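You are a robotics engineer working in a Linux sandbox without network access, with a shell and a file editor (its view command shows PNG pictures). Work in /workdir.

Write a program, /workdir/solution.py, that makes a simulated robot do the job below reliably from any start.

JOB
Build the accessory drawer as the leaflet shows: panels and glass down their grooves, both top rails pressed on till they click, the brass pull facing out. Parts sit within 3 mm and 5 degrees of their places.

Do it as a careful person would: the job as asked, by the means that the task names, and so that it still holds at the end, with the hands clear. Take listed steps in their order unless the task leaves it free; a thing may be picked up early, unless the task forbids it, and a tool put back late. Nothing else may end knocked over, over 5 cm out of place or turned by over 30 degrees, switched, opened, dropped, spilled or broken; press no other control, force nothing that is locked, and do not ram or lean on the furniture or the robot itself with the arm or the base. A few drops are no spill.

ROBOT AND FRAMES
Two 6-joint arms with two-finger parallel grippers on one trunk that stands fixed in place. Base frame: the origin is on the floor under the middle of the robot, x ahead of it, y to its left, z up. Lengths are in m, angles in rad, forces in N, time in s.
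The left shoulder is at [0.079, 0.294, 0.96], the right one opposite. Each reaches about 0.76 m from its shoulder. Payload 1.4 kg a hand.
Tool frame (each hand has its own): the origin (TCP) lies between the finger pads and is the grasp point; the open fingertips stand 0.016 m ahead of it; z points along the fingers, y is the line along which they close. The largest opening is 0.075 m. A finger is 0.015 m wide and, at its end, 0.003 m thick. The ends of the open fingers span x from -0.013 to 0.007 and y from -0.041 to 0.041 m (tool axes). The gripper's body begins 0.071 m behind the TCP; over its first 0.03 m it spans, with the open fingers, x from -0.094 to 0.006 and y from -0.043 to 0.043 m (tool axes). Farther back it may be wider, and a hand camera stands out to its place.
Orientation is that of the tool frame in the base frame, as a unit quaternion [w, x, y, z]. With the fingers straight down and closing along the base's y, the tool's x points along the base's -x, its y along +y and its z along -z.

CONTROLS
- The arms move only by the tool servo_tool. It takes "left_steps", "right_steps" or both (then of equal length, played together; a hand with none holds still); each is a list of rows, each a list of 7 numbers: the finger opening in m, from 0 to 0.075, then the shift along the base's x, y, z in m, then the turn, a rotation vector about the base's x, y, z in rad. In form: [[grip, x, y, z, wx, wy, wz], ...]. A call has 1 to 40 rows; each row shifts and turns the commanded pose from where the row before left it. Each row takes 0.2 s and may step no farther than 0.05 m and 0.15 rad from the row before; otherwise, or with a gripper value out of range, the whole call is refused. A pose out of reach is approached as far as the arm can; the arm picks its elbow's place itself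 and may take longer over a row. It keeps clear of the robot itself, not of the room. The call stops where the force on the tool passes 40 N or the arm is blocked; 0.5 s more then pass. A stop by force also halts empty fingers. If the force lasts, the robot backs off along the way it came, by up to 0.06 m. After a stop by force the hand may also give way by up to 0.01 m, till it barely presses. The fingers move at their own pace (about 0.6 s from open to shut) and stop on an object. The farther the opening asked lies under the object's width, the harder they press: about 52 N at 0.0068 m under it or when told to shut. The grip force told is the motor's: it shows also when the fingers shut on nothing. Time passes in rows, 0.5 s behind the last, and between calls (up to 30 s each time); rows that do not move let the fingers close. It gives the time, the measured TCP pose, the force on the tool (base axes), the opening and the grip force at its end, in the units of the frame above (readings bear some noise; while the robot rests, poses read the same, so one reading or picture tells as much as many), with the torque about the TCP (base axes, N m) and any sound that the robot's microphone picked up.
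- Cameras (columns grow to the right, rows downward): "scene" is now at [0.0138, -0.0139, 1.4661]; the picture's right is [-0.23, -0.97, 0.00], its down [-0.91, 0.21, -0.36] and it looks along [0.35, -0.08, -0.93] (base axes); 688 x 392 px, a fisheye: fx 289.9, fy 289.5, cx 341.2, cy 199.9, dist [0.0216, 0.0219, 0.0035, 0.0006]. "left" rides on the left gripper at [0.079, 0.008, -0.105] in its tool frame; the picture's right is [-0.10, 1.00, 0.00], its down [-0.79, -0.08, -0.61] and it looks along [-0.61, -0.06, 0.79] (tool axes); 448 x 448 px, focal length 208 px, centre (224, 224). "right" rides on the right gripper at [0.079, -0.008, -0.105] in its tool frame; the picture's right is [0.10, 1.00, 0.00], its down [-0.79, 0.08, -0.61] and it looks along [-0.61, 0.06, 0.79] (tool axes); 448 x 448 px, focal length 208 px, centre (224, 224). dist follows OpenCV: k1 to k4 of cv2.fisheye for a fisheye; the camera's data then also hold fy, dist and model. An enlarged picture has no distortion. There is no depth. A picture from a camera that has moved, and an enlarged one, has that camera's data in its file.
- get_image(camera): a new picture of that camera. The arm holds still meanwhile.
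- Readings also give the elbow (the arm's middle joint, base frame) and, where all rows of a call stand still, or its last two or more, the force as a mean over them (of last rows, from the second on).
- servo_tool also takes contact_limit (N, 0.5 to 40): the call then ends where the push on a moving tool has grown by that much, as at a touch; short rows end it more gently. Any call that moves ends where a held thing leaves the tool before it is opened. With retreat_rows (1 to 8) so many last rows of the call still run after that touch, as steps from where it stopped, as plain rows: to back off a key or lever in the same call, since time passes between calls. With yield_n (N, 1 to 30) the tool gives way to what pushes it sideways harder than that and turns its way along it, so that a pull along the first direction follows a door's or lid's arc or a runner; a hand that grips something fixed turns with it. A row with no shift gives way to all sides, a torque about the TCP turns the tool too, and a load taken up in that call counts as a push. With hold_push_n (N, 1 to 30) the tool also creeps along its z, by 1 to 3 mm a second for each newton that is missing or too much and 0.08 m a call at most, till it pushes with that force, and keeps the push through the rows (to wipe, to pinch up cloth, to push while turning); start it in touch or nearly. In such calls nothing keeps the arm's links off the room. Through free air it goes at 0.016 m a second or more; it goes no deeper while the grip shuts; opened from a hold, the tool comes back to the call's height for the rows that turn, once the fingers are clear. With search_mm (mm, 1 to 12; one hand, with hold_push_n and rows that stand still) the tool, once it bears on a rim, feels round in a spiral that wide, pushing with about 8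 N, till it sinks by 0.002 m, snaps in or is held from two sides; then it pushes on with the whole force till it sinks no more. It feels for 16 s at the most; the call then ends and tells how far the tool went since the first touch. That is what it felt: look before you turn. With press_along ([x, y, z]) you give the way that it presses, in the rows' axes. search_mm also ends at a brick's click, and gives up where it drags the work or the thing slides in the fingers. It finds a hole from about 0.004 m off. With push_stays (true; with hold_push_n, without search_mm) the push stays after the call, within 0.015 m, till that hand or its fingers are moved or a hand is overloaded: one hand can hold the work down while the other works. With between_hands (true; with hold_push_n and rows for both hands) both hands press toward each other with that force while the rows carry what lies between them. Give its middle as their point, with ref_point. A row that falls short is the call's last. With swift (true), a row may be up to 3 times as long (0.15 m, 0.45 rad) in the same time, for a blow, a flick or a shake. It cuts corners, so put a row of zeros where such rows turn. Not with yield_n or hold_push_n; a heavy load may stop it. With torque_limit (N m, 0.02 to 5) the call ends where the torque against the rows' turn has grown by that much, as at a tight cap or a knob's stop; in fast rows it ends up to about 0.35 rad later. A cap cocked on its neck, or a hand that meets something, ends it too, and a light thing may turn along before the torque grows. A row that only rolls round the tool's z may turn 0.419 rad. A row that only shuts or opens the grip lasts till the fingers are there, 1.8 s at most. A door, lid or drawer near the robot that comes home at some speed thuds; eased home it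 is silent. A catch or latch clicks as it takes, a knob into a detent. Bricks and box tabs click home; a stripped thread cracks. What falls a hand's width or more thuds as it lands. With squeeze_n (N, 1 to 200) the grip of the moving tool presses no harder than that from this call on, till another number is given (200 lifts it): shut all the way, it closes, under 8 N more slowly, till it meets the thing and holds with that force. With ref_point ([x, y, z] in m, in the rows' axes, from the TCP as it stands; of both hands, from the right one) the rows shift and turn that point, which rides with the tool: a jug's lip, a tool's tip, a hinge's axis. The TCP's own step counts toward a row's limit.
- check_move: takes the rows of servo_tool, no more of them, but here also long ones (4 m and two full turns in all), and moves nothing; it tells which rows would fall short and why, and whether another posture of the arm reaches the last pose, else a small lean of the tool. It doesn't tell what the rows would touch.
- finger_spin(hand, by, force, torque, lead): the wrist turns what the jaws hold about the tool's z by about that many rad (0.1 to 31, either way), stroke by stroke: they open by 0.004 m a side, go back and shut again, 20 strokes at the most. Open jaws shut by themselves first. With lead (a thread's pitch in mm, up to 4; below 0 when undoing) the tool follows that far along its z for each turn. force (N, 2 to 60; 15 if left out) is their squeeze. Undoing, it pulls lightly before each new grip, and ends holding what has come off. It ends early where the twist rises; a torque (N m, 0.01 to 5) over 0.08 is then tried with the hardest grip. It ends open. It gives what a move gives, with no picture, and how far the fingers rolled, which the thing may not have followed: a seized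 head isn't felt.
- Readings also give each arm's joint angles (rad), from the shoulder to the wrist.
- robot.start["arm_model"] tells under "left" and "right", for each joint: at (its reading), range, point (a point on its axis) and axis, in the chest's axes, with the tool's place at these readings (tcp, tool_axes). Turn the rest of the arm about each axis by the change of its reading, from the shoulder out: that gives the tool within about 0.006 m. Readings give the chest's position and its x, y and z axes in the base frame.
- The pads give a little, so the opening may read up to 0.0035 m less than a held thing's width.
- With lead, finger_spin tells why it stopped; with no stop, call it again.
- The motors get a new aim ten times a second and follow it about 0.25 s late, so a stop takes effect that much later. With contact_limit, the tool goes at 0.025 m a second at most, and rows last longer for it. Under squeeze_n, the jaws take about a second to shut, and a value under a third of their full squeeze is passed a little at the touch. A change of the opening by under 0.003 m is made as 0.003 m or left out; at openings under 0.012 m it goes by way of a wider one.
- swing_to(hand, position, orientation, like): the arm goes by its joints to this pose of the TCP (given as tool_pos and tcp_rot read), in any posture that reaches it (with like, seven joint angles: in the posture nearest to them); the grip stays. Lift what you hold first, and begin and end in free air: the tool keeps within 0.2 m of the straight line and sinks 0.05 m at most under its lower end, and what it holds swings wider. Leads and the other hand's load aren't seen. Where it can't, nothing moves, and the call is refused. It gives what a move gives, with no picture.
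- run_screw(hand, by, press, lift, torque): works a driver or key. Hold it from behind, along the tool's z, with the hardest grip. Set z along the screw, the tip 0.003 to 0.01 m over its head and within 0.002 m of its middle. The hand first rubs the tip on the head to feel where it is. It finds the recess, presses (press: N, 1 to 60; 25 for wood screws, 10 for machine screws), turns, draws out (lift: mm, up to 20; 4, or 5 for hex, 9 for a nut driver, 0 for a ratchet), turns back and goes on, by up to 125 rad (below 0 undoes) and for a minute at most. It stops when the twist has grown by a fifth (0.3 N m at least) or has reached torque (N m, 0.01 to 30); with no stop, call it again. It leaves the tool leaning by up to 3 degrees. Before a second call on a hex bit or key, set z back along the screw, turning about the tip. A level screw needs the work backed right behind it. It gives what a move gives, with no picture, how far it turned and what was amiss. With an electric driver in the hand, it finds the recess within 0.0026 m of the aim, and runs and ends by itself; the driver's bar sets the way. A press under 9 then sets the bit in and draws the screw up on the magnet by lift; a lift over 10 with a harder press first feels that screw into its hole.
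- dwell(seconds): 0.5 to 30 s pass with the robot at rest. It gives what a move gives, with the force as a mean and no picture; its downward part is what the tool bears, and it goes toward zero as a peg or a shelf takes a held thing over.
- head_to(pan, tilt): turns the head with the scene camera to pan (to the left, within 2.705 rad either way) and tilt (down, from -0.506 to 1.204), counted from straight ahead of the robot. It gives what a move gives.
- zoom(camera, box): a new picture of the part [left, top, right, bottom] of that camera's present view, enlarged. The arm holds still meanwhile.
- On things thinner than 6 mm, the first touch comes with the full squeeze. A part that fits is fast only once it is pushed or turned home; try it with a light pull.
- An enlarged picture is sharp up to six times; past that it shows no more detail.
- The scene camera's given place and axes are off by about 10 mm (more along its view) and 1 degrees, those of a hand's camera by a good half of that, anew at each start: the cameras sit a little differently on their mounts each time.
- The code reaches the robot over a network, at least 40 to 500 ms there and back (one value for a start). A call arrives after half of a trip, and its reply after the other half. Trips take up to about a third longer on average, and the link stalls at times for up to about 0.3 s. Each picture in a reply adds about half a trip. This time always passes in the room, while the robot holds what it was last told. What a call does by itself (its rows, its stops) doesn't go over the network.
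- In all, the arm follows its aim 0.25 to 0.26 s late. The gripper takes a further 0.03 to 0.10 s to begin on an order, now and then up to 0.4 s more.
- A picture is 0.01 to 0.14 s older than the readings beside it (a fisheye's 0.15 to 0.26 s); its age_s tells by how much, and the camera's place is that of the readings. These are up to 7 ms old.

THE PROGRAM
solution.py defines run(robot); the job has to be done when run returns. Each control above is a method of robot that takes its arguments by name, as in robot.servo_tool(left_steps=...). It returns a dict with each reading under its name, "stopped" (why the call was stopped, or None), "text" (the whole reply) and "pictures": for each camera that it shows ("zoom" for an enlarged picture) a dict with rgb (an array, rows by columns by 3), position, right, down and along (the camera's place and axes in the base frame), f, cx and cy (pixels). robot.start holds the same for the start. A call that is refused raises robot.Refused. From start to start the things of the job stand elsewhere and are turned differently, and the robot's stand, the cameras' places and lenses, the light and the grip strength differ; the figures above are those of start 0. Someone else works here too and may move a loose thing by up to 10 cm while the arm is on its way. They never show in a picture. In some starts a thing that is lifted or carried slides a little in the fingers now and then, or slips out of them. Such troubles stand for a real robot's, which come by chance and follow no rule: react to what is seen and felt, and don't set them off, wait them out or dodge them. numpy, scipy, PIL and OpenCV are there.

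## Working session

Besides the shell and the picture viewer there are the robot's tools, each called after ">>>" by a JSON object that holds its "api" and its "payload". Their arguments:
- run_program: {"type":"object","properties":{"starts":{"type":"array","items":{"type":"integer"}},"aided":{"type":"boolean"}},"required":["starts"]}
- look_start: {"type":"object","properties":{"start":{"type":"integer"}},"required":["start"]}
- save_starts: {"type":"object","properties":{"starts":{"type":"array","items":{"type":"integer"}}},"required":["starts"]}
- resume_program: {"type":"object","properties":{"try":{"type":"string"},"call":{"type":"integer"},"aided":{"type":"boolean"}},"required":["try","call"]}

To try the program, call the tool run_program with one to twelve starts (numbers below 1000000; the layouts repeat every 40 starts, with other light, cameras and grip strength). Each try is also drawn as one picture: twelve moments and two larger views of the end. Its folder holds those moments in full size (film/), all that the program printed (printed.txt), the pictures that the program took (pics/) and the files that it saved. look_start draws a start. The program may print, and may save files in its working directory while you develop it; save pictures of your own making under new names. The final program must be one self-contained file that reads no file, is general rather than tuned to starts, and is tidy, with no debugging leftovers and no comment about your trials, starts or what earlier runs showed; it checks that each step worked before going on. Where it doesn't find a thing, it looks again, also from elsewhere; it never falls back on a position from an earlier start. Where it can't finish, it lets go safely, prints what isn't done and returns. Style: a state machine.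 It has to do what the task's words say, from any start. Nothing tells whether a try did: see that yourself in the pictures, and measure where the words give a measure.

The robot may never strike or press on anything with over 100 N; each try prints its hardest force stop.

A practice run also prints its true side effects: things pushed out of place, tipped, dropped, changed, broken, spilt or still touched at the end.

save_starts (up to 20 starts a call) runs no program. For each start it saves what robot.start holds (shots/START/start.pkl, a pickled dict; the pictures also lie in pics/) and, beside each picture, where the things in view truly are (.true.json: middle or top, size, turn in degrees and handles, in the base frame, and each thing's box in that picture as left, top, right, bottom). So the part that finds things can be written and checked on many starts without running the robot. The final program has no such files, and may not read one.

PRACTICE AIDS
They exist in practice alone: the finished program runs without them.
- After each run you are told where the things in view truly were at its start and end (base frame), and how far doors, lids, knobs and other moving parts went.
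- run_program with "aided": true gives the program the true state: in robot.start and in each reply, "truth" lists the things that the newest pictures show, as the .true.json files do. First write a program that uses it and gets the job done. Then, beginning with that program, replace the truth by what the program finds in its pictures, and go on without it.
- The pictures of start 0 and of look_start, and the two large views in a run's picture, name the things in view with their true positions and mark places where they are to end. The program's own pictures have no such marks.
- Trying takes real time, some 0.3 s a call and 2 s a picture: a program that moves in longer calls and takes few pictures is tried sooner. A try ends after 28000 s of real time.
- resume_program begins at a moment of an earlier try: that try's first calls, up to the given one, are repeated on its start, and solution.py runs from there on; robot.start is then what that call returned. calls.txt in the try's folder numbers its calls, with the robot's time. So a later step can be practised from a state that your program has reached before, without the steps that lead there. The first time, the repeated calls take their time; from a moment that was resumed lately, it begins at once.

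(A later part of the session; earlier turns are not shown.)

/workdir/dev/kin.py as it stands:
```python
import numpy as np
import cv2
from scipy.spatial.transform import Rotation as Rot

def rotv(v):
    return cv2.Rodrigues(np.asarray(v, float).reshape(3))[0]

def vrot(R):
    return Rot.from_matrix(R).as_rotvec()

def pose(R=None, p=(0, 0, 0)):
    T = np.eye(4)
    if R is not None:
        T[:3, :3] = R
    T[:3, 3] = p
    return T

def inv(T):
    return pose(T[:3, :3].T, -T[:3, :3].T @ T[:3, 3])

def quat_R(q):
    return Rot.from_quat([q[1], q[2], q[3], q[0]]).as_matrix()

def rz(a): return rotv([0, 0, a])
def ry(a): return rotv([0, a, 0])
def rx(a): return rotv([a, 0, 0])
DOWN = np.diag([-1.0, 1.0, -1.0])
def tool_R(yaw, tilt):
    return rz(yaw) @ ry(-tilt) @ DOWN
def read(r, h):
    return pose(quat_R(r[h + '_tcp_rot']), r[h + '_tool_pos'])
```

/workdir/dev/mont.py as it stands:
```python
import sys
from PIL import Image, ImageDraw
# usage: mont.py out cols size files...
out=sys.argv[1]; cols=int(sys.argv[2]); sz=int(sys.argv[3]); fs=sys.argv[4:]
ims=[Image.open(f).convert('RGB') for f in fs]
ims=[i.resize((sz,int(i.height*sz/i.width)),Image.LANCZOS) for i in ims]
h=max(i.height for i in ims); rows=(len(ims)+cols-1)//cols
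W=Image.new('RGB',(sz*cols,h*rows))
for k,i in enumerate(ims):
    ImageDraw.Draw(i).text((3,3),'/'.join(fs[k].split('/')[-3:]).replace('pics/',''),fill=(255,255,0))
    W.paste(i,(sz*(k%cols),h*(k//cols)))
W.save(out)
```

>>> {"api": "run_program", "payload": {"starts": [2], "aided": true}}

```text
start 2: the program ran to its end; ended at 76 s after 85 calls; force stops 0; side effects: none; picture: runs/005_start2/film.png
truly, at the start (base frame, m): drawer floor middle [0.423, -0.042, 0.796], turned -91.0 degrees; side panel middle [0.458, 0.172, 0.784], turned -91.0 degrees; side panel middle [0.46, 0.237, 0.784], turned -91.0 degrees; back panel middle [0.416, -0.322, 0.784], turned -1.0 degrees; glass pane middle [0.418, -0.257, 0.784], turned -1.0 degrees; brass pull middle [0.32, 0.222, 0.756], turned -78.0 degrees; top rail middle [0.44, 0.322, 0.762], turned 76.0 degrees; top rail middle [0.446, -0.467, 0.756], turned -121.0 degrees; grey work board middle [0.423, -0.042, 0.752], turned -91.0 degrees
truly, at the end (base frame, m): drawer floor middle [0.423, -0.042, 0.796], turned -91.0 degrees; side panel middle [0.458, 0.172, 0.784], turned -91.0 degrees; side panel middle [0.46, 0.237, 0.784], turned -91.0 degrees; back panel middle [0.416, -0.322, 0.784], turned -1.0 degrees; glass pane middle [0.418, -0.257, 0.784], turned -1.0 degrees; brass pull middle [0.32, 0.222, 0.756], turned -78.0 degrees; top rail middle [0.44, 0.322, 0.762], turned 76.0 degrees; top rail middle [0.446, -0.467, 0.756], turned -121.0 degrees; grey work board middle [0.423, -0.042, 0.752], turned -91.0 degrees; white lounge t-shirt middle [0.738, -0.183, 0.784], its own corners (two of the hem, then the upper outer ends) [[0.832, -0.175, 0.743], [0.728, -0.201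, 0.742], [0.819, -0.054, 0.752], [0.807, -0.242, 0.741]], the middle of its top edge [0.628, -0.151, 0.745], 12% lying open
0.2] [-0.    0.69 -0.12] [-2.8, -1.2, 0.4] 59.6
step [0, 0, 0] [0, 0.5, 0] -> [-1.2 -0.7 -0.2] [-0.12  0.69 -0.  ] [-2.1, -0.4, -2.5] 60.5
step [0, 0, 0] [0, -0.5, 0] -> [ 1.5  0.8 -0.5] [-0.11 -0.46  0.01] [1.9, 0.3, 0.1] 61.4
step [0, 0, 0] [0, -0.5, 0] -> [-0.1 -0.1 -0.8] [-0.11 -0.23  0.  ] [2.2, 0.1, 0.0] 62.3
step [0, 0, 0] [0, -0.5, 0] -> [-1.1  0.4  0.1] [ 0.12 -0.57  0.  ] [-4.9, -2.1, -1.2] 63.2
step [0, 0, 0] [0, -0.5, 0] -> [ 0.4 -0.3  0.2] [ 0.11 -0.34  0.  ] [1.4, -0.2, -0.4] 64.0
step [0, 0, 0] [0, -0.5, 0] -> [ 0.  -0.1  0. ] [ 0.   -0.11  0.  ] [2.5, 0.4, 0.0] 64.9
step [0, 0, 0] [0, -0.5, 0] -> [0.1 0.3 0.2] [-0.23 -0.69  0.12] [5.1, 0.8, 0.3] 65.8
step [0, 0, 0] [0, 0, 0.5] -> [-0.4  0.2 -0.2] [0.11 0.   0.23] [2.4, 0.0, -0.8] 66.7
step [0, 0, 0] [0, 0, 0.5] -> [ 0.3 -0.3 -0.1] [-0.    0.    0.23] [1.3, 0.9, -1.4] 67.6
step [0, 0, 0] [0, 0, 0.5] -> [-0.2  0.3  0.1] [-0.   -0.23  0.35] [1.2, -0.8, -0.4] 68.5
step [0, 0, 0] [0, 0, 0.5] -> [ 1.1 -0.7 -0.1] [-0.   -0.22  0.8 ] [7.2, 1.8, 0.1] 69.4
step [0, 0, 0] [0, 0, -0.5] -> [-0.7 -0.2 -0.1] [-0.    0.23 -0.12] [-0.8, -0.4, -0.6] 70.3
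step [0, 0, 0] [0, 0, -0.5] -> [-0.5 -0.1  0.4] [ 0.   -0.01 -0.57] [-3.2, -2.1, -2.0] 71.2
step [0, 0, 0] [0, 0, -0.5] -> [ 0.4 -0.6  0.1] [-0.11 -0.12 -0.57] [0.3, 0.0, 1.7] 72.0
step [0, 0, 0] [0, 0, -0.5] -> [-0.4  0.7  0.3] [ 0.   -0.   -0.23] [-0.2, 0.0, -0.1] 72.9
step [0, 0, 0] [0, 0, -0.5] -> [ 0.   0.4 -0.1] [ 0.   -0.01 -0.57] [-2.5, 0.0, -0.3] 73.8
step [0, 0, 0] [0, 0, -0.5] -> [ 0.3 -0.1  0.1] [ 0.12 -0.   -0.46] [1.0, 0.3, -0.2] 74.7
taken
right hand would fall short: row 1 (row 1: joint 4 at its end (1 is at the shoulder); short by 0.152 m and 0.0 rad; no clear posture reaches the last pose from here)
time_s: 76.4
left_tool_pos: [0.3413, 0.1978, 0.9717]
left_tcp_rot: [0.0, 0.0, 1.0, -0.003]
left_contact_force: [0.0, 0.4, -0.1]
left_wrist_torque: [0.03, 0.02, 0.0]
left_opening: 0.075
left_grip_force: 0.1
left_joint angles: [0.302, 0.264, 0.0, 1.56, 1.318, 1.566, 0.302]
left_elbow: [0.1451, 0.274, 1.2149]
right_tool_pos: [0.3576, -0.1823, 0.8973]
right_tcp_rot: [0.007, 0.005, 1.0, -0.009]
right_contact_force: [-0.6, 0.1, 0.6]
right_wrist_torque: [0.0, 0.0, 0.01]
right_opening: 0.075
right_grip_force: 0.0
right_joint angles: [0.34, 0.375, 0.0, 1.707, 1.052, 1.592, 0.353]
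right_elbow: [0.1701, -0.261, 1.2062]
chest position: [-0.0001, -0.0001, 0.9599]
chest axes: [[1.0, 0.0, 0.0], [0.0, 1.0, 0.0], [0.0, 0.0, 1.0]]
head pan, tilt: [-0.098, 1.049]
```

```bash
cd /workdir; cat runs/005*/printed.txt; ls runs/005*/pics | head
```

```text
go right err mm [-2.   0.5  1.1] deg [0.23 0.   0.11] None [] [-4.6, -3.0, -1.3] 2.6
time_s: 2.6
left_tool_pos: [0.3414, 0.1979, 0.9717]
left_tcp_rot: [0.0, 0.0, 1.0, -0.003]
left_contact_force: [0.1, -0.5, 0.0]
left_wrist_torque: [0.01, 0.01, -0.01]
left_opening: 0.075
left_grip_force: 0.1
left_joint angles: [0.3, 0.264, 0.0, 1.56, 1.318, 1.566, 0.302]
left_elbow: [0.1451, 0.274, 1.2149]
right_tool_pos: [0.358, -0.1795, 0.9011]
right_tcp_rot: [0.0, -0.001, 1.0, 0.002]
right_contact_force: [-4.6, -3.0, -1.3]
right_wrist_torque: [0.01, 0.04, 0.03]
right_opening: 0.075
right_grip_force: 0.0
right_joint angles: [0.337, 0.382, 0.0, 1.684, 1.073, 1.567, 0.333]
right_elbow: [0.172, -0.2608, 1.205]
right joints allow a turn about the tool's z of: [1.745, -2.443]
chest position: [-0.0001, -0.0001, 0.9599]
chest axes: [[1.0, 0.0, 0.0], [0.0, 1.0, 0.0], [0.0, 0.0, 1.0]]
head pan, tilt: [-0.216, 1.122]
step [0, 0, 0] (0, 0, 0) -> [ 0.7  0.1 -0.2] [ 0.11 -0.    0.11] [-1.4, -0.9, -0.4] 3.5
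step [0, 0, 0] (0, 0, 0) -> [0. 0. 0.] [0. 0. 0.] [-2.0, -0.8, -0.6] 4.4
step [0, 0, 0] (0, 0, 0) -> [0. 0. 0.] [0. 0. 0.] [-1.9, -0.4, -0.3] 5.3
step [1, 0, 0] (0, 0, 0) -> [ 0.8  0.2 -0.3] [0. 0. 0.] [-1.9, -0.1, -0.4] 6.2
step [1, 0, 0] (0, 0, 0) -> [ 1.5 -0.4  0.3] [-0.    0.   -0.11] [-6.0, -1.5, -2.0] 7.2
step [1, 0, 0] (0, 0, 0) -> [ 0.1  0.6 -0.4] [0. 0. 0.] [-1.5, -0.5, -0.6] 8.1
step [1, 0, 0] (0, 0, 0) -> [1.4 0.  0. ] [ 0.   -0.11 -0.  ] [-5.0, 0.1, -0.3] 9.0
step [1, 0, 0] (0, 0, 0) -> [1.3 0.1 0.5] [ 0.    0.   -0.11] [-2.9, -0.5, 0.2] 9.9
step [1, 0, 0] (0, 0, 0) -> [ 0.6  0.5 -0.4] [-0.   -0.    0.11] [-2.0, -0.5, -0.5] 10.8
step [-1, 0, 0] (0, 0, 0) -> [-0.1 -0.3  0.2] [ 0.    0.11 -0.11] [-0.2, 1.2, 0.1] 11.6
step [-1, 0, 0] (0, 0, 0) -> [-0.3  0.2 -1. ] [-0.11  0.    0.  ] [0.6, 0.2, 1.3] 12.5
step [-1, 0, 0] (0, 0, 0) -> [-0.5  0.  -0.2] [-0.    0.11  0.11] [4.2, 0.8, 0.2] 13.4
step [-1, 0, 0] (0, 0, 0) -> [-1.9 -0.3 -0.8] [-0.    0.23  0.  ] [3.0, 1.3, 0.3] 14.3
step [-1, 0, 0] (0, 0, 0) -> [-0.9 -0.4  0. ] [-0.11 -0.    0.  ] [1.9, 1.5, -0.5] 15.2
step [-1, 0, 0] (0, 0, 0) -> [-1.1 -0.7 -0.1] [0. 0. 0.] [6.0, 1.3, -0.6] 16.1
step [-1, 0, 0] (0, 0, 0) -> [-0.9  0.3 -0.2] [ 0.   -0.    0.11] [2.0, 0.8, 0.0] 17.0
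step [-1, 0, 0] (0, 0, 0) -> [-1.5  0.3  0.2] [0. 0. 0.] [6.6, 2.1, 0.5] 17.9
step [3, 0, 0] (0, 0, 0) -> [ 2.4 -0.2  1.3] [ 0.23 -0.23 -0.12] [-2.1, -1.1, 0.1] 18.8
step [-3, 0, 0] (0, 0, 0) -> [-2.1 -0.5 -1. ] [-0.11  0.11  0.  ] [2.2, -0.1, -0.1] 19.6
step [0, 1, 0] (0, 0, 0) -> [-0.4  0.5 -0.2] [0.   0.11 0.11] [-2.6, -1.4, -0.6] 20.5
step [0, 1, 0] (0, 0, 0) -> [-0.1  0.9  0.1] [-0.   -0.11 -0.11] [1.6, 0.1, 0.2] 21.4
step [0, 1, 0] (0, 0, 0) -> [0.  0.4 0.1] [ 0.   -0.    0.11] [-0.3, -1.6, -0.5] 22.3
step [0, 1, 0] (0, 0, 0) -> [0.5 1.7 0.9] [ 0.   -0.23 -0.  ] [2.4, 1.0, 0.5] 23.2
step [0, 1, 0] (0, 0, 0) -> [0.  0.6 0. ] [0. 0. 0.] [-1.9, -0.6, -0.5] 24.1
step [0, 1, 0] (0, 0, 0) -> [0.3 1.3 0.5] [ 0.   -0.11 -0.  ] [-3.6, -1.1, -1.0] 25.0
step [0, -1, 0] (0, 0, 0) -> [ 0.2 -0.3 -0.1] [ 0.    0.   -0.11] [1.9, -0.7, 0.3] 25.8
step [0, -1, 0] (0, 0, 0) -> [ 0.1 -0.8 -0.2] [ 0.11  0.   -0.11] [1.2, 0.2, 1.1] 26.7
step [0, -1, 0] (0, 0, 0) -> [-0.1 -0.2  0.1] [0. 0. 0.] [1.4, 0.3, 0.0] 27.6
step [0, -1, 0] (0, 0, 0) -> [-0.3 -0.6 -0.7] [0.   0.11 0.  ] [1.1, 0.8, 0.1] 28.5
step [0, -1, 0] (0, 0, 0) -> [ 0.1 -1.2 -0.2] [-0.11  0.11  0.  ] [0.9, 0.9, -0.3] 29.4
step [0, -1, 0] (0, 0, 0) -> [-0.2 -1.2 -0.3] [0.   0.11 0.11] [2.2, 0.9, -1.4] 30.3
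step [0, -1, 0] (0, 0, 0) -> [ 0.1 -0.8 -0.2] [-0.    0.   -0.11] [1.0, 1.0, -0.1] 31.2
step [0, -1, 0] (0, 0, 0) -> [ 0.4 -0.7  0. ] [0. 0. 0.] [1.0, 0.6, -0.6] 32.0
step [0, 3, 0] (0, 0, 0) -> [-0.6  1.2  0. ] [ 0.   -0.    0.11] [-0.2, 0.7, -0.6] 32.9
step [0, -3, 0] (0, 0, 0) -> [ 0.3 -1.8  0.1] [ 0.   -0.11 -0.  ] [5.9, 3.3, 0.3] 33.8
step [0, 0, 1] (0, 0, 0) -> [ 0.1  0.1 -0.1] [0. 0. 0.] [1.9, 0.0, -0.4] 34.7
step [0, 0, 1] (0, 0, 0) -> [-0.8 -0.3  0.6] [-0.    0.11  0.  ] [0.7, 0.3, 0.1] 35.6
step [0, 0, 1] (0, 0, 0) -> [-0.5 -0.2  0.2] [-0.11  0.11  0.  ] [-0.2, -0.1, -1.1] 36.5
step [0, 0, 1] (0, 0, 0) -> [ 0.1 -0.4  1. ] [-0.    0.   -0.11] [0.2, 0.1, -1.3] 37.4
step [0, 0, 1] (0, 0, 0) -> [-0.4  0.3  1.3] [ 0.   -0.    0.11] [0.0, 0.5, -0.1] 38.3
step [0, 0, 1] (0, 0, 0) -> [1.3 0.1 1.8] [ 0.11 -0.11 -0.12] [2.7, 1.2, -0.3] 39.1
step [0, 0, -1] (0, 0, 0) -> [0.1 0.1 0. ] [0. 0. 0.] [0.8, 0.7, -0.1] 40.0
step [0, 0, -1] (0, 0, 0) -> [ 0.  -0.3 -0.8] [0. 0. 0.] [-1.6, 0.5, -0.9] 40.9
step [0, 0, -1] (0, 0, 0) -> [0.3 0.3 0. ] [-0.   -0.11 -0.  ] [1.3, 0.0, 0.5] 41.8
step [0, 0, -1] (0, 0, 0) -> [-0.4  0.3 -1.1] [ 0.   -0.    0.11] [1.2, 0.1, 0.3] 42.7
step [0, 0, -1] (0, 0, 0) -> [ 0.3 -0.2 -0.6] [ 0.   -0.11 -0.11] [0.8, 1.3, 0.2] 43.6
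step [0, 0, -1] (0, 0, 0) -> [-0.2 -0.4 -1.3] [0. 0. 0.] [-3.9, -0.3, 0.5] 44.5
step [0, 0, -1] (0, 0, 0) -> [0.  0.9 0.2] [ 0.11 -0.11  0.11] [4.0, 1.1, 0.5] 45.4
step [0, 0, -1] (0, 0, 0) -> [ 0.6 -0.4 -0.9] [ 0.   -0.11 -0.11] [0.7, 0.3, 0.6] 46.3
step [0, 0, 3] (0, 0, 0) -> [-1.4 -0.8  0.6] [-0.11  0.46  0.  ] [-4.9, -0.4, -1.6] 47.1
step [0, 0, -3] (0, 0, 0) -> [ 0.9  0.6 -1.1] [ 0.11 -0.34 -0.  ] [0.3, 0.3, 1.6] 48.0
step [0, 0, 0] [0.5, 0, 0] -> [-0.2  0.  -0.5] [0. 0. 0.] [0.1, 0.0, 0.1] 48.9
step [0, 0, 0] [0.5, 0, 0] -> [ 0.1 -0.6 -1.1] [ 0.34 -0.    0.  ] [1.2, 0.8, 0.5] 49.8
step [0, 0, 0] [0.5, 0, 0] -> [-0.5 -0.5  0.5] [ 0.69  0.46 -0.23] [-2.3, 0.3, -0.8] 50.7
step [0, 0, 0] [0.5, 0, 0] -> [ 0.9  0.1 -0.2] [ 0.46 -0.35  0.22] [6.3, 3.2, 1.5] 51.6
step [0, 0, 0] [-0.5, 0, 0] -> [-1.5  0.1 -0.5] [-0.11  0.34  0.23] [-0.4, 0.3, 0.3] 52.5
step [0, 0, 0] [-0.5, 0, 0] -> [ 0.1 -0.3 -0.1] [-0.46 -0.23 -0.  ] [-0.2, -0.4, -0.3] 53.4
step [0, 0, 0] [-0.5, 0, 0] -> [1.3 0.  1.4] [-0.34 -0.    0.  ] [-0.7, -1.8, 0.6] 54.3
step [0, 0, 0] [-0.5, 0, 0] -> [-0.3 -0.1 -0.2] [-0.57  0.   -0.34] [-1.6, -1.8, 1.8] 55.2
step [0, 0, 0] [-0.5, 0, 0] -> [0.8 0.8 0.4] [-0.23 -0.11  0.11] [4.3, 1.6, 0.4] 56.1
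step [0, 0, 0] [-0.5, 0, 0] -> [-0.7 -1.   0.3] [-0.8   0.11  0.23] [-3.0, -1.6, -1.1] 56.9
step [0, 0, 0] [0, 0.5, 0] -> [ 0.2  0.7 -0.6] [-0.12  0.46 -0.  ] [-2.5, -0.7, 0.0] 57.8
step [0, 0, 0] [0, 0.5, 0] -> [0.1 0.1 0. ] [0. 0. 0.] [-0.5, -1.0, -0.5] 58.7
step [0, 0, 0] [0, 0.5, 0] -> [ 0.1 -0.2 -0.2] [-0.    0.69 -0.12] [-2.8, -1.2, 0.4] 59.6
step [0, 0, 0] [0, 0.5, 0] -> [-1.2 -0.7 -0.2] [-0.12  0.69 -0.  ] [-2.1, -0.4, -2.5] 60.5
step [0, 0, 0] [0, -0.5, 0] -> [ 1.5  0.8 -0.5] [-0.11 -0.46  0.01] [1.9, 0.3, 0.1] 61.4
step [0, 0, 0] [0, -0.5, 0] -> [-0.1 -0.1 -0.8] [-0.11 -0.23  0.  ] [2.2, 0.1, 0.0] 62.3
step [0, 0, 0] [0, -0.5, 0] -> [-1.1  0.4  0.1] [ 0.12 -0.57  0.  ] [-4.9, -2.1, -1.2] 63.2
step [0, 0, 0] [0, -0.5, 0] -> [ 0.4 -0.3  0.2] [ 0.11 -0.34  0.  ] [1.4, -0.2, -0.4] 64.0
step [0, 0, 0] [0, -0.5, 0] -> [ 0.  -0.1  0. ] [ 0.   -0.11  0.  ] [2.5, 0.4, 0.0] 64.9
step [0, 0, 0] [0, -0.5, 0] -> [0.1 0.3 0.2] [-0.23 -0.69  0.12] [5.1, 0.8, 0.3] 65.8
step [0, 0, 0] [0, 0, 0.5] -> [-0.4  0.2 -0.2] [0.11 0.   0.23] [2.4, 0.0, -0.8] 66.7
step [0, 0, 0] [0, 0, 0.5] -> [ 0.3 -0.3 -0.1] [-0.    0.    0.23] [1.3, 0.9, -1.4] 67.6
step [0, 0, 0] [0, 0, 0.5] -> [-0.2  0.3  0.1] [-0.   -0.23  0.35] [1.2, -0.8, -0.4] 68.5
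step [0, 0, 0] [0, 0, 0.5] -> [ 1.1 -0.7 -0.1] [-0.   -0.22  0.8 ] [7.2, 1.8, 0.1] 69.4
step [0, 0, 0] [0, 0, -0.5] -> [-0.7 -0.2 -0.1] [-0.    0.23 -0.12] [-0.8, -0.4, -0.6] 70.3
step [0, 0, 0] [0, 0, -0.5] -> [-0.5 -0.1  0.4] [ 0.   -0.01 -0.57] [-3.2, -2.1, -2.0] 71.2
step [0, 0, 0] [0, 0, -0.5] -> [ 0.4 -0.6  0.1] [-0.11 -0.12 -0.57] [0.3, 0.0, 1.7] 72.0
step [0, 0, 0] [0, 0, -0.5] -> [-0.4  0.7  0.3] [ 0.   -0.   -0.23] [-0.2, 0.0, -0.1] 72.9
step [0, 0, 0] [0, 0, -0.5] -> [ 0.   0.4 -0.1] [ 0.   -0.01 -0.57] [-2.5, 0.0, -0.3] 73.8
step [0, 0, 0] [0, 0, -0.5] -> [ 0.3 -0.1  0.1] [ 0.12 -0.   -0.46] [1.0, 0.3, -0.2] 74.7
taken
right hand would fall short: row 1 (row 1: joint 4 at its end (1 is at the shoulder); short by 0.152 m and 0.0 rad; no clear posture reaches the last pose from here)
time_s: 76.4
left_tool_pos: [0.3413, 0.1978, 0.9717]
left_tcp_rot: [0.0, 0.0, 1.0, -0.003]
left_contact_force: [0.0, 0.4, -0.1]
left_wrist_torque: [0.03, 0.02, 0.0]
left_opening: 0.075
left_grip_force: 0.1
left_joint angles: [0.302, 0.264, 0.0, 1.56, 1.318, 1.566, 0.302]
left_elbow: [0.1451, 0.274, 1.2149]
right_tool_pos: [0.3576, -0.1823, 0.8973]
right_tcp_rot: [0.007, 0.005, 1.0, -0.009]
right_contact_force: [-0.6, 0.1, 0.6]
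right_wrist_torque: [0.0, 0.0, 0.01]
right_opening: 0.075
right_grip_force: 0.0
right_joint angles: [0.34, 0.375, 0.0, 1.707, 1.052, 1.592, 0.353]
right_elbow: [0.1701, -0.261, 1.2062]
chest position: [-0.0001, -0.0001, 0.9599]
chest axes: [[1.0, 0.0, 0.0], [0.0, 1.0, 0.0], [0.0, 0.0, 1.0]]
head pan, tilt: [-0.098, 1.049]
000_left.json
000_left.png
000_right.json
000_right.png
000_scene.json
000_scene.png
097_right.json
097_right.png
```

```bash
cd /workdir; cat >> dev/kin.py <<'E'

def project(pic, P):
    P = np.atleast_2d(P) - pic['position']
    x, y, z = P @ pic['right'], P @ pic['down'], P @ pic['along']
    if pic.get('model') == 'fisheye':
        r = np.hypot(x, y) + 1e-12
        t = np.arctan2(r, z); k = pic['dist']
        s = t * (1 + k[0]*t**2 + k[1]*t**4 + k[2]*t**6 + k[3]*t**8) / r
    else:
        s = 1 / z
    return np.c_[pic['cx'] + pic['f']*x*s, pic['cy'] + pic.get('fy', pic['f'])*y*s]
E
cat > dev/e2.py <<'E'
import pickle
np.set_printoptions(precision=2, suppress=True, linewidth=200)
def run(robot):
    S={'r':robot.start}
    def go(h,p,R,g=0.075):
        T=read(S['r'],h); d=np.array(p)-T[:3,3]; w=vrot(R@T[:3,:3].T)
        n=int(max(np.linalg.norm(d)/0.03,np.linalg.norm(w)/0.1))+1
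        S['r']=r=robot.servo_tool(**{h+'_steps':[[g,*(d/n),*(w/n)]]*n+[[g,0,0,0,0,0,0]]*2})
        T=read(r,h); print('go',h,'err mm',(T[:3,3]-p)*1000,'deg',np.degrees(vrot(T[:3,:3]@R.T)),r['stopped'],r[h+'_joint angles'])
    def shot(h,pts,half):
        p=robot.get_image(camera=h)['pictures'][h]
        for P in pts:
            u=project(p,P)[0]; s=p['rgb'].shape
            u=np.clip(u,half,[s[1]-half,s[0]-half])
            r=robot.zoom(camera=h,box=[int(u[0]-half),int(u[1]-half),int(u[0]+half),int(u[1]+half)]); print(r['text'])
    FR=[0.322,-0.179,0.83]; BR=[0.52,-0.183,0.83]
    go('right',[0.36,-0.18,0.87],tool_R(0,0.0)); shot('right',[FR,BR],45)
    go('right',[0.33,-0.22,0.87],tool_R(1.3,0.6)); shot('right',[FR,[0.326,0.099,0.83]],45)
    go('right',[0.47,-0.2,0.87],tool_R(0,0.5)); shot('right',[BR,[0.418,-0.257,0.819]],45)
    go('right',[0.40,-0.42,0.87],tool_R(0,0.0))
    go('right',[0.40,-0.42,0.80],tool_R(0,0.0)); shot('right',[[0.362,-0.416,0.77]],45)
    go('right',[0.40,-0.42,0.95],tool_R(0,0.0))
    PU=[0.32,0.222,0.756]
    go('left',[0.33,0.22,0.88],tool_R(0,0)); shot('left',[PU],45)
    go('left',[0.30,0.28,0.88],tool_R(-1.36,0.3));
    go('left',[0.30,0.30,0.80],tool_R(-1.36,0.6)); shot('left',[PU],45)
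    go('left',[0.30,0.32,0.85],tool_R(-1.36,1.3)); shot('left',[PU,[0.326,0.099,0.83]],45)
    go('left',[0.30,0.30,0.92],tool_R(-1.36,1.3));
    go('left',[0.32,0.17,0.93],tool_R(-1.5,1.3)); shot('left',[[0.326,0.099,0.83],FR],45)
    go('left',[0.33,-0.08,0.93],tool_R(-1.57,0.8)); shot('left',[FR],45)
    go('left',[0.33,-0.11,0.86],tool_R(-1.57,0.8)); shot('left',[FR,[0.418,-0.257,0.819]],45)
E
cat dev/kin.py dev/e2.py > solution.py
```

```text
(no output)
```

>>> {"api": "run_program", "payload": {"starts": [2]}}

```text
start 2: the program ran to its end; ended at 42 s after 40 calls; force stops 0; side effects: none; picture: runs/006_start2/film.png
truly, at the start (base frame, m): drawer floor middle [0.423, -0.042, 0.796], turned -91.0 degrees; side panel middle [0.458, 0.172, 0.784], turned -91.0 degrees; side panel middle [0.46, 0.237, 0.784], turned -91.0 degrees; back panel middle [0.416, -0.322, 0.784], turned -1.0 degrees; glass pane middle [0.418, -0.257, 0.784], turned -1.0 degrees; brass pull middle [0.32, 0.222, 0.756], turned -78.0 degrees; top rail middle [0.44, 0.322, 0.762], turned 76.0 degrees; top rail middle [0.446, -0.467, 0.756], turned -121.0 degrees; grey work board middle [0.423, -0.042, 0.752], turned -91.0 degrees
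truly, at the end (base frame, m): drawer floor middle [0.423, -0.042, 0.796], turned -91.0 degrees; side panel middle [0.458, 0.172, 0.784], turned -91.0 degrees; side panel middle [0.46, 0.237, 0.784], turned -91.0 degrees; back panel middle [0.416, -0.322, 0.784], turned -1.0 degrees; glass pane middle [0.418, -0.257, 0.784], turned -1.0 degrees; brass pull middle [0.32, 0.222, 0.756], turned -78.0 degrees; top rail middle [0.446, -0.467, 0.756], turned -121.0 degrees; grey work board middle [0.423, -0.042, 0.752], turned -91.0 degrees; drawer leaflet middle [0.754, -0.521, 0.873], turned -87.0 degrees; white lounge t-shirt middle [0.738, -0.183, 0.784], its own corners (two of the hem, then the upper outer ends) [[0.832, -0.175, 0.743], [0.728, -0.201, 0.742], [0.819, -0.054, 0.752], [0.807, -0.242, 0.741]], the middle of its top edge [0.628, -0.151, 0.745], 12% lying open
go right err mm [-1.6  0.4  1.1] deg [0.23 0.11 0.23] None [0.337, 0.419, 0.0, 1.758, 0.967, 1.566, 0.333]
4.98 times; it has an f, cx and cy of its own
4.98 times; it has an f, cx and cy of its own
go right err mm [ 2.3  0.2 -2.3] deg [ 0.1  -0.1  -0.43] None [0.096, -0.003, 0.0, 2.323, 0.574, 1.018, -1.126]
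4.98 times; it has an f, cx and cy of its own
4.98 times; it has an f, cx and cy of its own
go right err mm [-0.2 -1.8  1.5] deg [ 0.03 -0.06  0.36] None [0.26, 0.37, 0.0, 1.859, 0.422, 1.691, 0.223]
4.98 times; it has an f, cx and cy of its own
4.98 times; it has an f, cx and cy of its own
go right err mm [ 0.5  0.5 -0.4] deg [ 0.11  0.   -0.34] None [-0.302, 0.564, 0.0, 1.541, 1.037, 1.569, -0.298]
go right err mm [ 0.4 -0.4  2.1] deg [ 0.   -0.23 -0.34] None [-0.305, 0.665, 0.0, 1.665, 0.81, 1.569, -0.3]
4.98 times; it has an f, cx and cy of its own
go right err mm [-1.9  0.5 -6.1] deg [-0.11  0.57  0.34] None [-0.3, 0.517, 0.0, 1.318, 1.318, 1.574, -0.305]
go left err mm [ 0.8 -2.5  0.9] deg [ 0.   -0.34  0.11] None [0.257, 0.267, 0.0, 1.922, 0.948, 1.573, 0.258]
4.98 times; it has an f, cx and cy of its own
go left err mm [ 0.5  3.7 -1.8] deg [ 0.68 -0.08 -0.07] None [0.049, -0.07, 0.0, 2.286, 0.846, 1.293, -1.3]
go left err mm [-0.4  0.3  1.5] deg [ 0.05  0.08 -0.04] None [-0.243, 0.162, 0.0, 2.459, 0.545, 0.974, -1.609]
4.98 times; it has an f, cx and cy of its own
go left err mm [ -0.8 -11.3 -24.6] deg [18.67  4.36 -0.34] None [-0.499, 0.328, 0.0, 2.309, 0.904, 0.665, -2.056]
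4.98 times; it has an f, cx and cy of its own
4.98 times; it has an f, cx and cy of its own
go left err mm [  0.1   7.2 -91.1] deg [18.22  4.13  0.09] None [-0.497, 0.318, 0.0, 2.309, 0.909, 0.654, -2.051]
go left err mm [ 0.8  1.3 -0.1] deg [-0.22  0.1   0.24] None [-0.079, 0.066, 0.0, 2.302, 0.789, 0.267, -1.583]
4.98 times; it has an f, cx and cy of its own
4.98 times; it has an f, cx and cy of its own
go left err mm [-0.7 -0.9  3.8] deg [-0.37 -0.17 -0.24] None [0.826, 0.344, 0.0, 1.745, 0.398, 1.059, -0.572]
4.98 times; it has an f, cx and cy of its own
go left err mm [ 0.4 -0.9  0.8] deg [-0.08 -0.05  0.24] None [0.873, 0.529, 0.0, 1.785, 0.155, 1.094, -0.525]
4.98 times; it has an f, cx and cy of its own
4.98 times; it has an f, cx and cy of its own
```

```bash
cd /workdir; grep go runs/006*/printed.txt; python3 dev/mont.py /tmp/a.png 4 448 runs/006*/pics/*zoom.png
```

```text
go right err mm [-1.6  0.4  1.1] deg [0.23 0.11 0.23] None [0.337, 0.419, 0.0, 1.758, 0.967, 1.566, 0.333]
go right err mm [ 2.3  0.2 -2.3] deg [ 0.1  -0.1  -0.43] None [0.096, -0.003, 0.0, 2.323, 0.574, 1.018, -1.126]
go right err mm [-0.2 -1.8  1.5] deg [ 0.03 -0.06  0.36] None [0.26, 0.37, 0.0, 1.859, 0.422, 1.691, 0.223]
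go right err mm [ 0.5  0.5 -0.4] deg [ 0.11  0.   -0.34] None [-0.302, 0.564, 0.0, 1.541, 1.037, 1.569, -0.298]
go right err mm [ 0.4 -0.4  2.1] deg [ 0.   -0.23 -0.34] None [-0.305, 0.665, 0.0, 1.665, 0.81, 1.569, -0.3]
go right err mm [-1.9  0.5 -6.1] deg [-0.11  0.57  0.34] None [-0.3, 0.517, 0.0, 1.318, 1.318, 1.574, -0.305]
go left err mm [ 0.8 -2.5  0.9] deg [ 0.   -0.34  0.11] None [0.257, 0.267, 0.0, 1.922, 0.948, 1.573, 0.258]
go left err mm [ 0.5  3.7 -1.8] deg [ 0.68 -0.08 -0.07] None [0.049, -0.07, 0.0, 2.286, 0.846, 1.293, -1.3]
go left err mm [-0.4  0.3  1.5] deg [ 0.05  0.08 -0.04] None [-0.243, 0.162, 0.0, 2.459, 0.545, 0.974, -1.609]
go left err mm [ -0.8 -11.3 -24.6] deg [18.67  4.36 -0.34] None [-0.499, 0.328, 0.0, 2.309, 0.904, 0.665, -2.056]
go left err mm [  0.1   7.2 -91.1] deg [18.22  4.13  0.09] None [-0.497, 0.318, 0.0, 2.309, 0.909, 0.654, -2.051]
go left err mm [ 0.8  1.3 -0.1] deg [-0.22  0.1   0.24] None [-0.079, 0.066, 0.0, 2.302, 0.789, 0.267, -1.583]
go left err mm [-0.7 -0.9  3.8] deg [-0.37 -0.17 -0.24] None [0.826, 0.344, 0.0, 1.745, 0.398, 1.059, -0.572]
go left err mm [ 0.4 -0.9  0.8] deg [-0.08 -0.05  0.24] None [0.873, 0.529, 0.0, 1.785, 0.155, 1.094, -0.525]
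```

View /tmp/a.png

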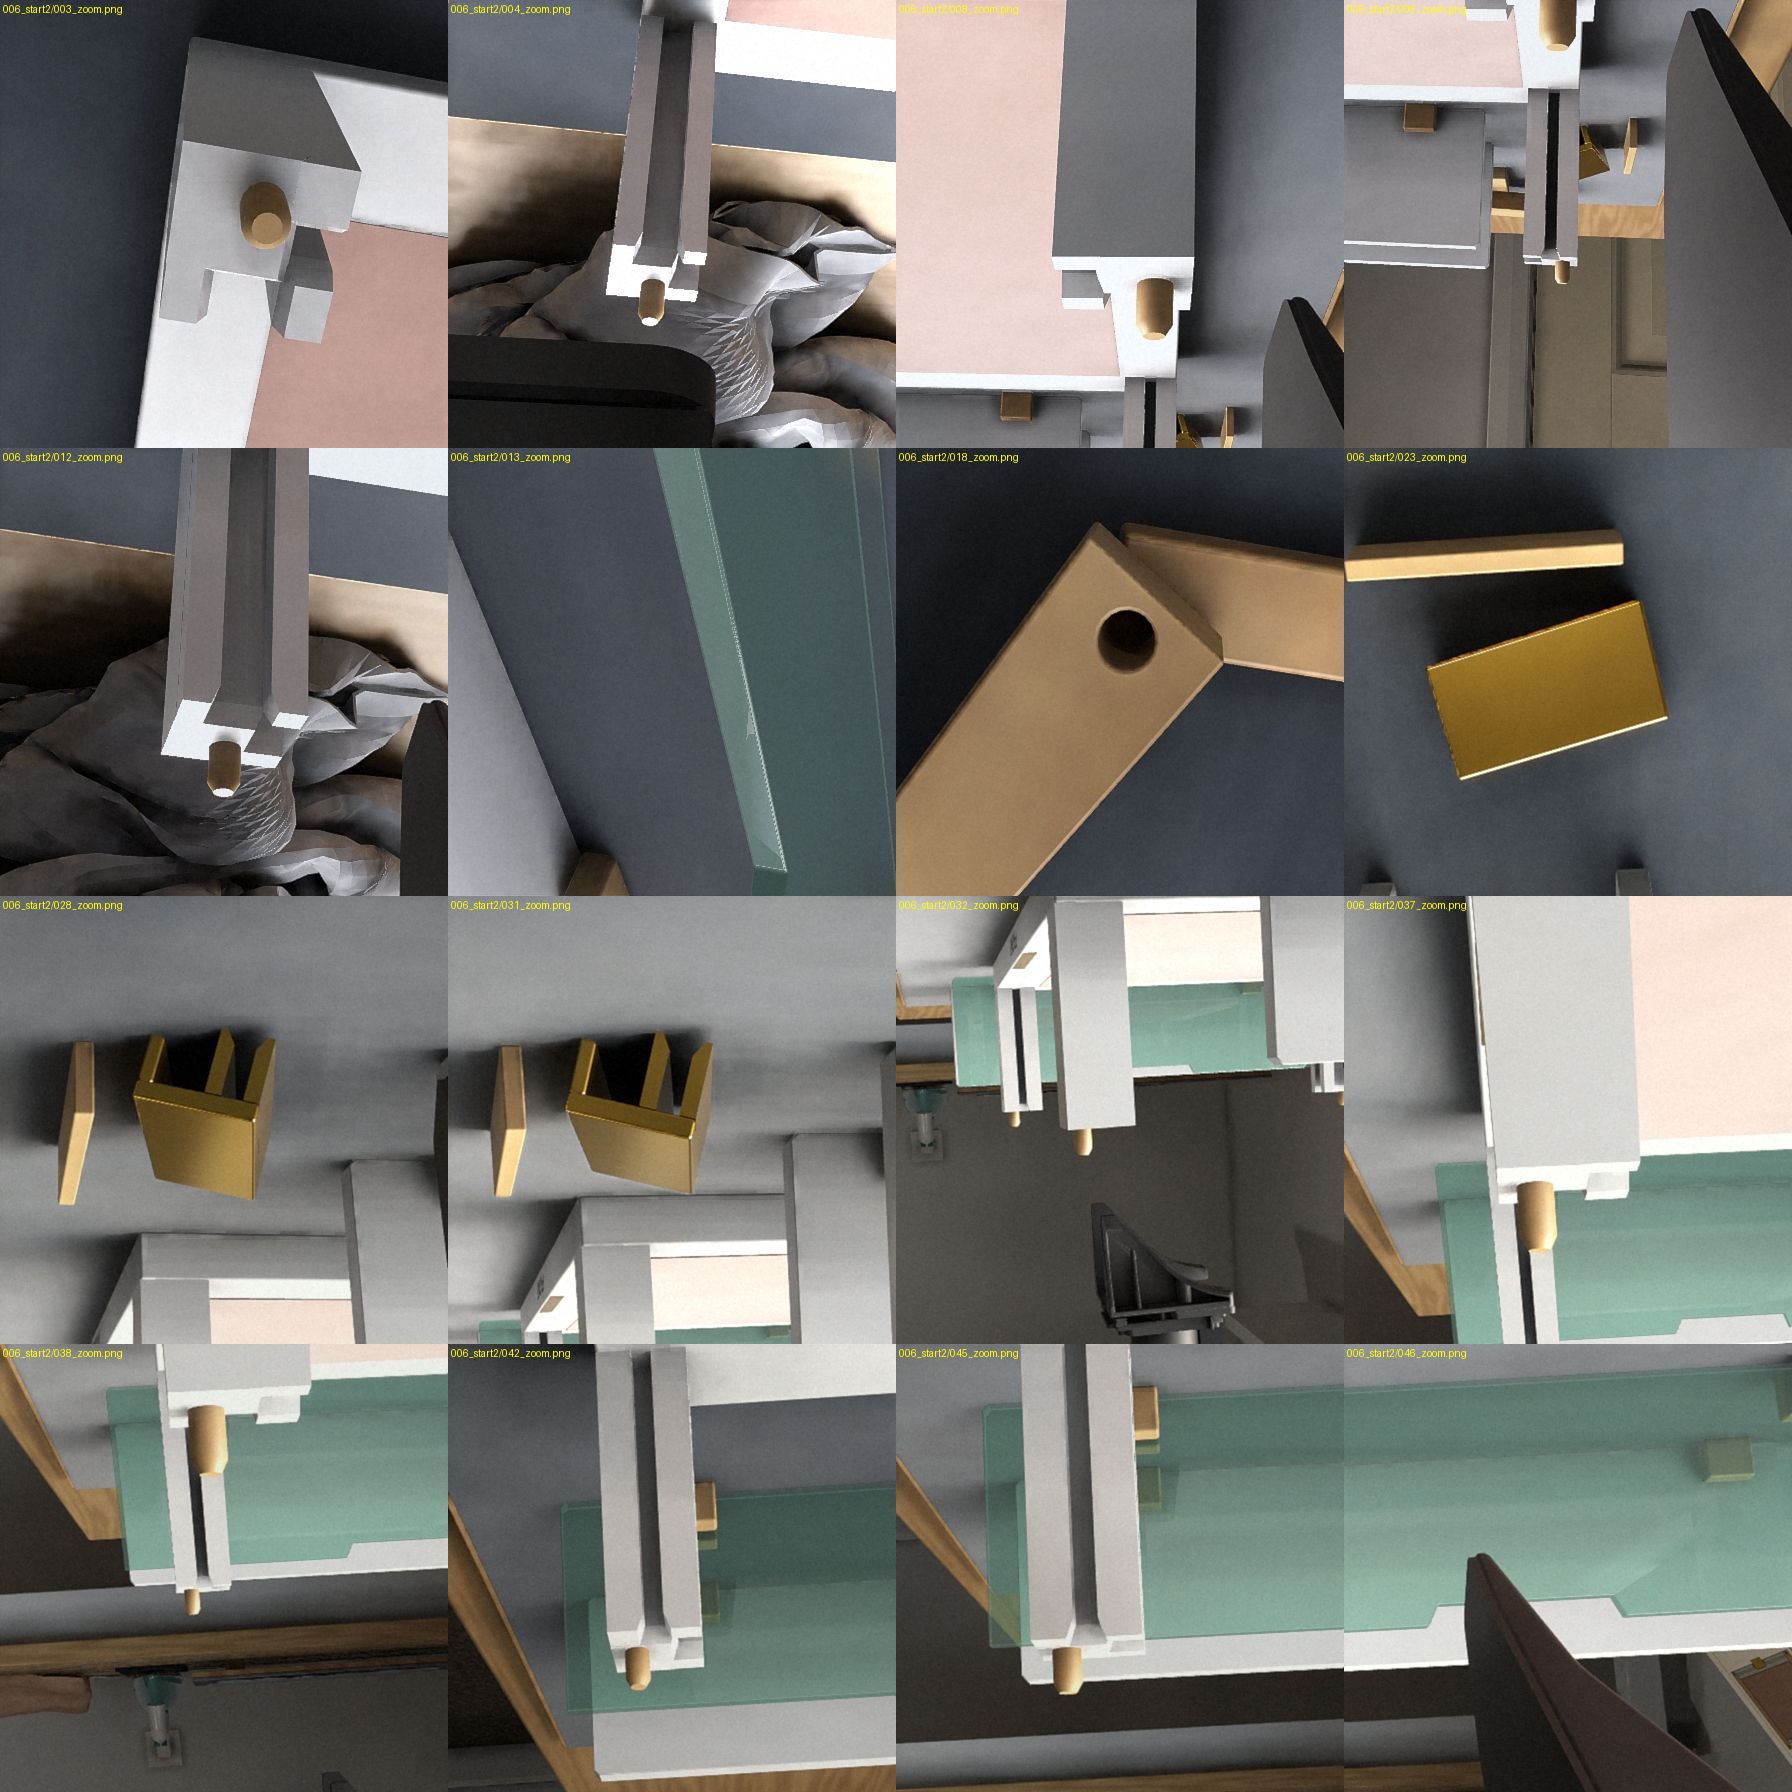

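```bash
cd /workdir; cat > dev/geo.py <<'E'
# offline: fit part dimensions from close-ups
import json,sys,glob
from kin import *
from scipy.optimize import least_squares
np.set_printoptions(precision=2, suppress=True, linewidth=200)
def load(path):
    d=json.load(open(path[:-4]+'.json'))
    d={k:(np.array(v) if isinstance(v,list) else v) for k,v in d.items()}
    d['rgb']=cv2.imread(path)[:,:,::-1].copy(); return d
def camT(p):
    U,_,V=np.linalg.svd(np.c_[p['right'],p['down'],p['along']]); return pose(U@V,p['position'])
def proj(p,T,P):
    Q=P@T[:3,:3].T+T[:3,3]; return np.c_[p['cx']+p['f']*Q[:,0]/Q[:,2]-.5,p['cy']+p['f']*Q[:,1]/Q[:,2]-.5],Q[:,2]
D0=dict(W=24,zf=16,zt=88,gb=16,gcs=12,gws=4.5,gcf=12,gwf=2.5,gcb=12,gwb=4.5,ch=2,cv=4,chb=2,pa=12,pb=8,pr=3,pz=97,pc=2.5,pt=1.8,lx=126,ly=86,lz=16.5)
def drawer(d,eye):
    g=type('G',(),d); E=[];B=[]
    def poly(P,closed=True):
        for i in range(len(P)-(not closed)): E.append((P[i],P[(i+1)%len(P)]))
    poly([(150,110,0),(-150,110,0),(-150,-110,0),(150,-110,0)])
    poly([(g.lx,g.ly,g.lz),(-g.lx,g.ly,g.lz),(-g.lx,-g.ly,g.lz),(g.lx,-g.ly,g.lz)])
    B.append(((-150,-110,0),(150,110,g.zf)))
    for s in (1,-1):
        E.append(((150-g.W,110*s,g.zf),(g.W-150,110*s,g.zf)));E.append(((150*s,110-g.W,g.zf),(150*s,g.W-110,g.zf)))
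    for sx in (1,-1):
      for sy in (1,-1):
        f=lambda a,b,z:(sx*(150-a),sy*(110-b),z)
        c,w=(g.gcb,g.gwb) if sy>0 else (g.gcf,g.gwf); cs,ws=g.gcs,g.gws; W=g.W; zt=g.zt; zc=zt-g.cv; ch=g.ch; k=g.gb-g.chb
        E.append((f(0,0,0),f(0,0,zt)))
        for a,b in ((W,0),(0,W),(W,W)): E.append((f(a,b,g.zf),f(a,b,zt)))
        for s in (1,-1):
            poly([f(W,c+s*w,g.zf),f(W,c+s*w,zc),f(W,c+s*(w+ch),zt)],False)
            poly([f(cs+s*ws,W,g.zf),f(cs+s*ws,W,zc),f(cs+s*(ws+ch),W,zt)],False)
        poly([f(a,b,zt) for a,b in ((0,0),(W,0),(W,c-w-ch),(k,c-w-ch),(k,k),(cs-ws-ch,k),(cs-ws-ch,W),(0,W))])
        poly([f(a,b,zt) for a,b in ((cs+ws+ch,W),(W,W),(W,c+w+ch))],False)
        for lo,hi in (((0,0),(k,k)),((0,0),(W,c-w-ch)),((0,0),(cs-ws-ch,W)),((cs+ws+ch,c+w+ch),(W,W))): B.append((f(*lo,0),f(*hi,zt)))
        for lo,hi in (((0,0),(g.gb,g.gb)),((0,0),(W,c-w)),((0,0),(cs-ws,W)),((cs+ws,c+w),(W,W))): B.append((f(*lo,0),f(*hi,zc)))
        p=np.array(f(g.pa,g.pb,0.)); v=(eye-p)*[1,1,0]; v/=np.linalg.norm(v); n=np.cross(v,[0,0,1]); Z=np.array([0,0,1.])
        for s in (1,-1): poly([p+s*n*g.pr+Z*zt,p+s*n*g.pr+Z*(g.pz-g.pc)],False)
        poly([p+g.pr*(n*np.cos(t)+v*np.sin(t))+Z*zt for t in np.linspace(0,np.pi,9)],False)
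        poly([p+g.pt*(n*np.cos(t)+v*np.sin(t))+Z*g.pz for t in np.linspace(0,2*np.pi,13)],False)
        B.append((p+[-2,-2,zt],p+[2,2,g.pz-g.pc]))
    return np.array(E,float)/1000,np.sort(np.array(B,float),1)/1000
def hidden(P,eye,B,eps=0.0002):
    d=P-eye; d=np.where(abs(d)<1e-9,1e-9,d)
    a=(B[:,0]+eps-eye)[None]/d[:,None]; b=(B[:,1]-eps-eye)[None]/d[:,None]
    t0=np.minimum(a,b).max(2); t1=np.maximum(a,b).min(2)
    return ((t0<t1)&(t0<1)&(t1>0)).any(1)
def samples(p,T,model,d,step=5):
    eye=inv(T)[:3,3]; E,B=model(d,eye*1000)
    z=np.maximum(np.minimum(proj(p,T,E[:,0])[1],proj(p,T,E[:,1])[1]),0.05)
    n=np.maximum(1,np.linalg.norm(E[:,0]-E[:,1],axis=1)*p['f']/z/step).astype(int)
    i=np.repeat(np.arange(len(E)),n); t=np.concatenate([(np.arange(k)+.5)/k for k in n])
    P=E[i,0]+(E[i,1]-E[i,0])*t[:,None]; u,z=proj(p,T,P); u2,_=proj(p,T,P+(E[i,1]-E[i,0])*1e-3)
    tn=u2-u; tn/=np.linalg.norm(tn,axis=1)[:,None]+1e-12
    ok=(z>0.03)&(u>4).all(1)&(u<np.array(p['rgb'].shape[1::-1])-5).all(1); ok[ok]=~hidden(P[ok],eye,B)
    return i[ok],t[ok],u[ok],np.c_[-tn[ok,1],tn[ok,0]]
def match(p,u,n,r):
    if 'g' not in p: p['g']=cv2.GaussianBlur(p['rgb'].astype(np.float32),(0,0),0.9)
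    s=np.arange(-r-1,r+1.01,0.5); pr=0
    for k in (-1.5,0,1.5):
        X=(u[:,None]+n[:,None]*s[None,:,None]+k*np.c_[n[:,1],-n[:,0]][:,None]).astype(np.float32)
        pr=pr+cv2.remap(p['g'],X[...,0],X[...,1],cv2.INTER_CUBIC,borderMode=cv2.BORDER_REPLICATE)/3
    g=np.linalg.norm(pr[:,2:]-pr[:,:-2],axis=2); s=s[1:-1]
    pk=(g[:,1:-1]>=g[:,:-2])&(g[:,1:-1]>g[:,2:])&(g[:,1:-1]>6)
    sc=pk*np.sqrt(g[:,1:-1])*np.exp(-.5*(s[1:-1]/(r*.6))**2); j=sc.argmax(1)+1; k=np.arange(len(u))
    a,b,c=g[k,j-1],g[k,j],g[k,j+1]; off=s[j]+0.25*(a-c)/np.minimum(a-2*b+c,-1e-6)
    return u+n*off[:,None],sc.max(1)>0
def upd(T,x,c):
    R=rotv(x[:3]); return pose(R,c-R@c+x[3:]*0.1)@T
def fit(pics,Ts,grp,model,d,keys,rs,prior=0.05):
    d=dict(d)
    for r in rs:
        M=[];C={}
        for p,gi in zip(pics,grp):
            i,t,u,n=samples(p,Ts[gi],model,d); m,ok=match(p,u,n,r); M.append((i[ok],t[ok],m[ok],n[ok])); C[gi]=np.zeros(3)
        cache={}
        def res(x):
            dd=dict(d); 
            for k,v in zip(keys,x[6*len(Ts):]): dd[k]=d[k]+v
            out=[x[:6*len(Ts)]*3,x[6*len(Ts):]*prior]
            for p,gi,(i,t,m,n) in zip(pics,grp,M):
                key=(gi,tuple(x[6*len(Ts):]))
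                if key not in cache: cache[key]=model(dd,inv(Ts[gi])[:3,3]*1000)[0]
                E=cache[key]; T=upd(Ts[gi],x[6*gi:6*gi+6],C[gi])
                out.append(((proj(p,T,E[i,0]+(E[i,1]-E[i,0])*t[:,None])[0]-m)*n).sum(1))
            return np.concatenate(out)
        x=np.zeros(6*len(Ts)+len(keys)); r0=res(x); J=np.array([(res(x+1e-5*e)-r0)/1e-5 for e in np.eye(len(x))]).T
        for _ in range(12):
            w=1/(1+((r0+J@x)/(r/4))**2); w[:len(x)]=1; x=-np.linalg.solve(J.T@(J*w[:,None]),J.T@(w*r0))
        for k,v in zip(keys,x[6*len(Ts):]): d[k]+=v
        Ts=[upd(T,x[6*g:6*g+6],C[g]) for g,T in enumerate(Ts)]
    print('med',np.median(abs(r0+J@x)),len(r0),{k:round(float(d[k]),2) for k in keys})
    return Ts,d
def overlay(p,T,model,d,k=2):
    im=cv2.resize(p['rgb'],None,fx=k,fy=k,interpolation=cv2.INTER_CUBIC)
    for q in samples(p,T,model,d,2)[2]:
        x,y=((q+.5)*k-.5).round().astype(int); im[y,x]=(255,0,0)
    return im
def mont(ims,cols,path,sz=None):
    sz=sz or ims[0].shape[1]
    ims=[i if i.shape[:2]==(sz,sz) else cv2.resize(i,(sz,sz),interpolation=cv2.INTER_AREA) for i in ims]
    while len(ims)%cols: ims.append(ims[0]*0)
    cv2.imwrite(path,np.vstack([np.hstack(ims[i:i+cols]) for i in range(0,len(ims),cols)])[:,:,::-1])
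E
cat > dev/g1.py <<'E'
from geo import *
P=[load(f'../runs/004_start2/pics/{k:03d}_zoom.png') for k in (6,10,11,8,9)]
TD=pose(rz(np.radians(-91)),[0.423,-0.042,0.748])
# initial from liner corners
s=688/600
uv=np.array([[91,267],[451,212],[506,427],[115,494]])*s
X=np.array([[-126,86,16.5],[126,86,16.5],[126,-86,16.5],[-126,-86,16.5]])/1000
p=P[0];K=np.array([[p['f'],0,p['cx']],[0,p['f'],p['cy']],[0,0,1]])
ok,rv,tv=cv2.solvePnP(X,uv,K,None); T=pose(rotv(rv),tv.ravel())
print(camT(p)@T, (camT(p)@T)[:3,3]*1000)
Ts,d=fit(P[:1],[T],[0],drawer,D0,['lx','ly','zt','zf'],[8,6,4,3])
Ts,d=fit(P,Ts,[0]*5,drawer,d,['lx','ly','zt','zf','W','pa','pb','lz'],[6,4,3,3])
print((camT(p)@Ts[0])[:3,3]*1000)
mont([overlay(p,Ts[0],drawer,d) for p in P[1:3]],2,'/tmp/a.png')
im=cv2.imread('/tmp/a.png'); cv2.imwrite('/tmp/a.png',np.hstack([im[400:1000,600:1200],im[330:930,1376+200:1376+800]]))
E
cd dev; python3 g1.py
```

```text
[[-0.03  1.   -0.    0.43]
 [-1.   -0.03 -0.01 -0.04]
 [-0.01  0.    1.    0.75]
 [ 0.    0.    0.    1.  ]] [432.14 -41.48 747.84]
med 0.2861401014581348 1424 {'lx': 126.14, 'ly': 86.5, 'zt': 88.21, 'zf': 16.07}
med 0.34717131959155095 3244 {'lx': 126.13, 'ly': 86.5, 'zt': 87.65, 'zf': 15.34, 'W': 23.86, 'pa': 12.01, 'pb': 7.74, 'lz': 15.65}
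[430.97 -41.6  750.61]
```

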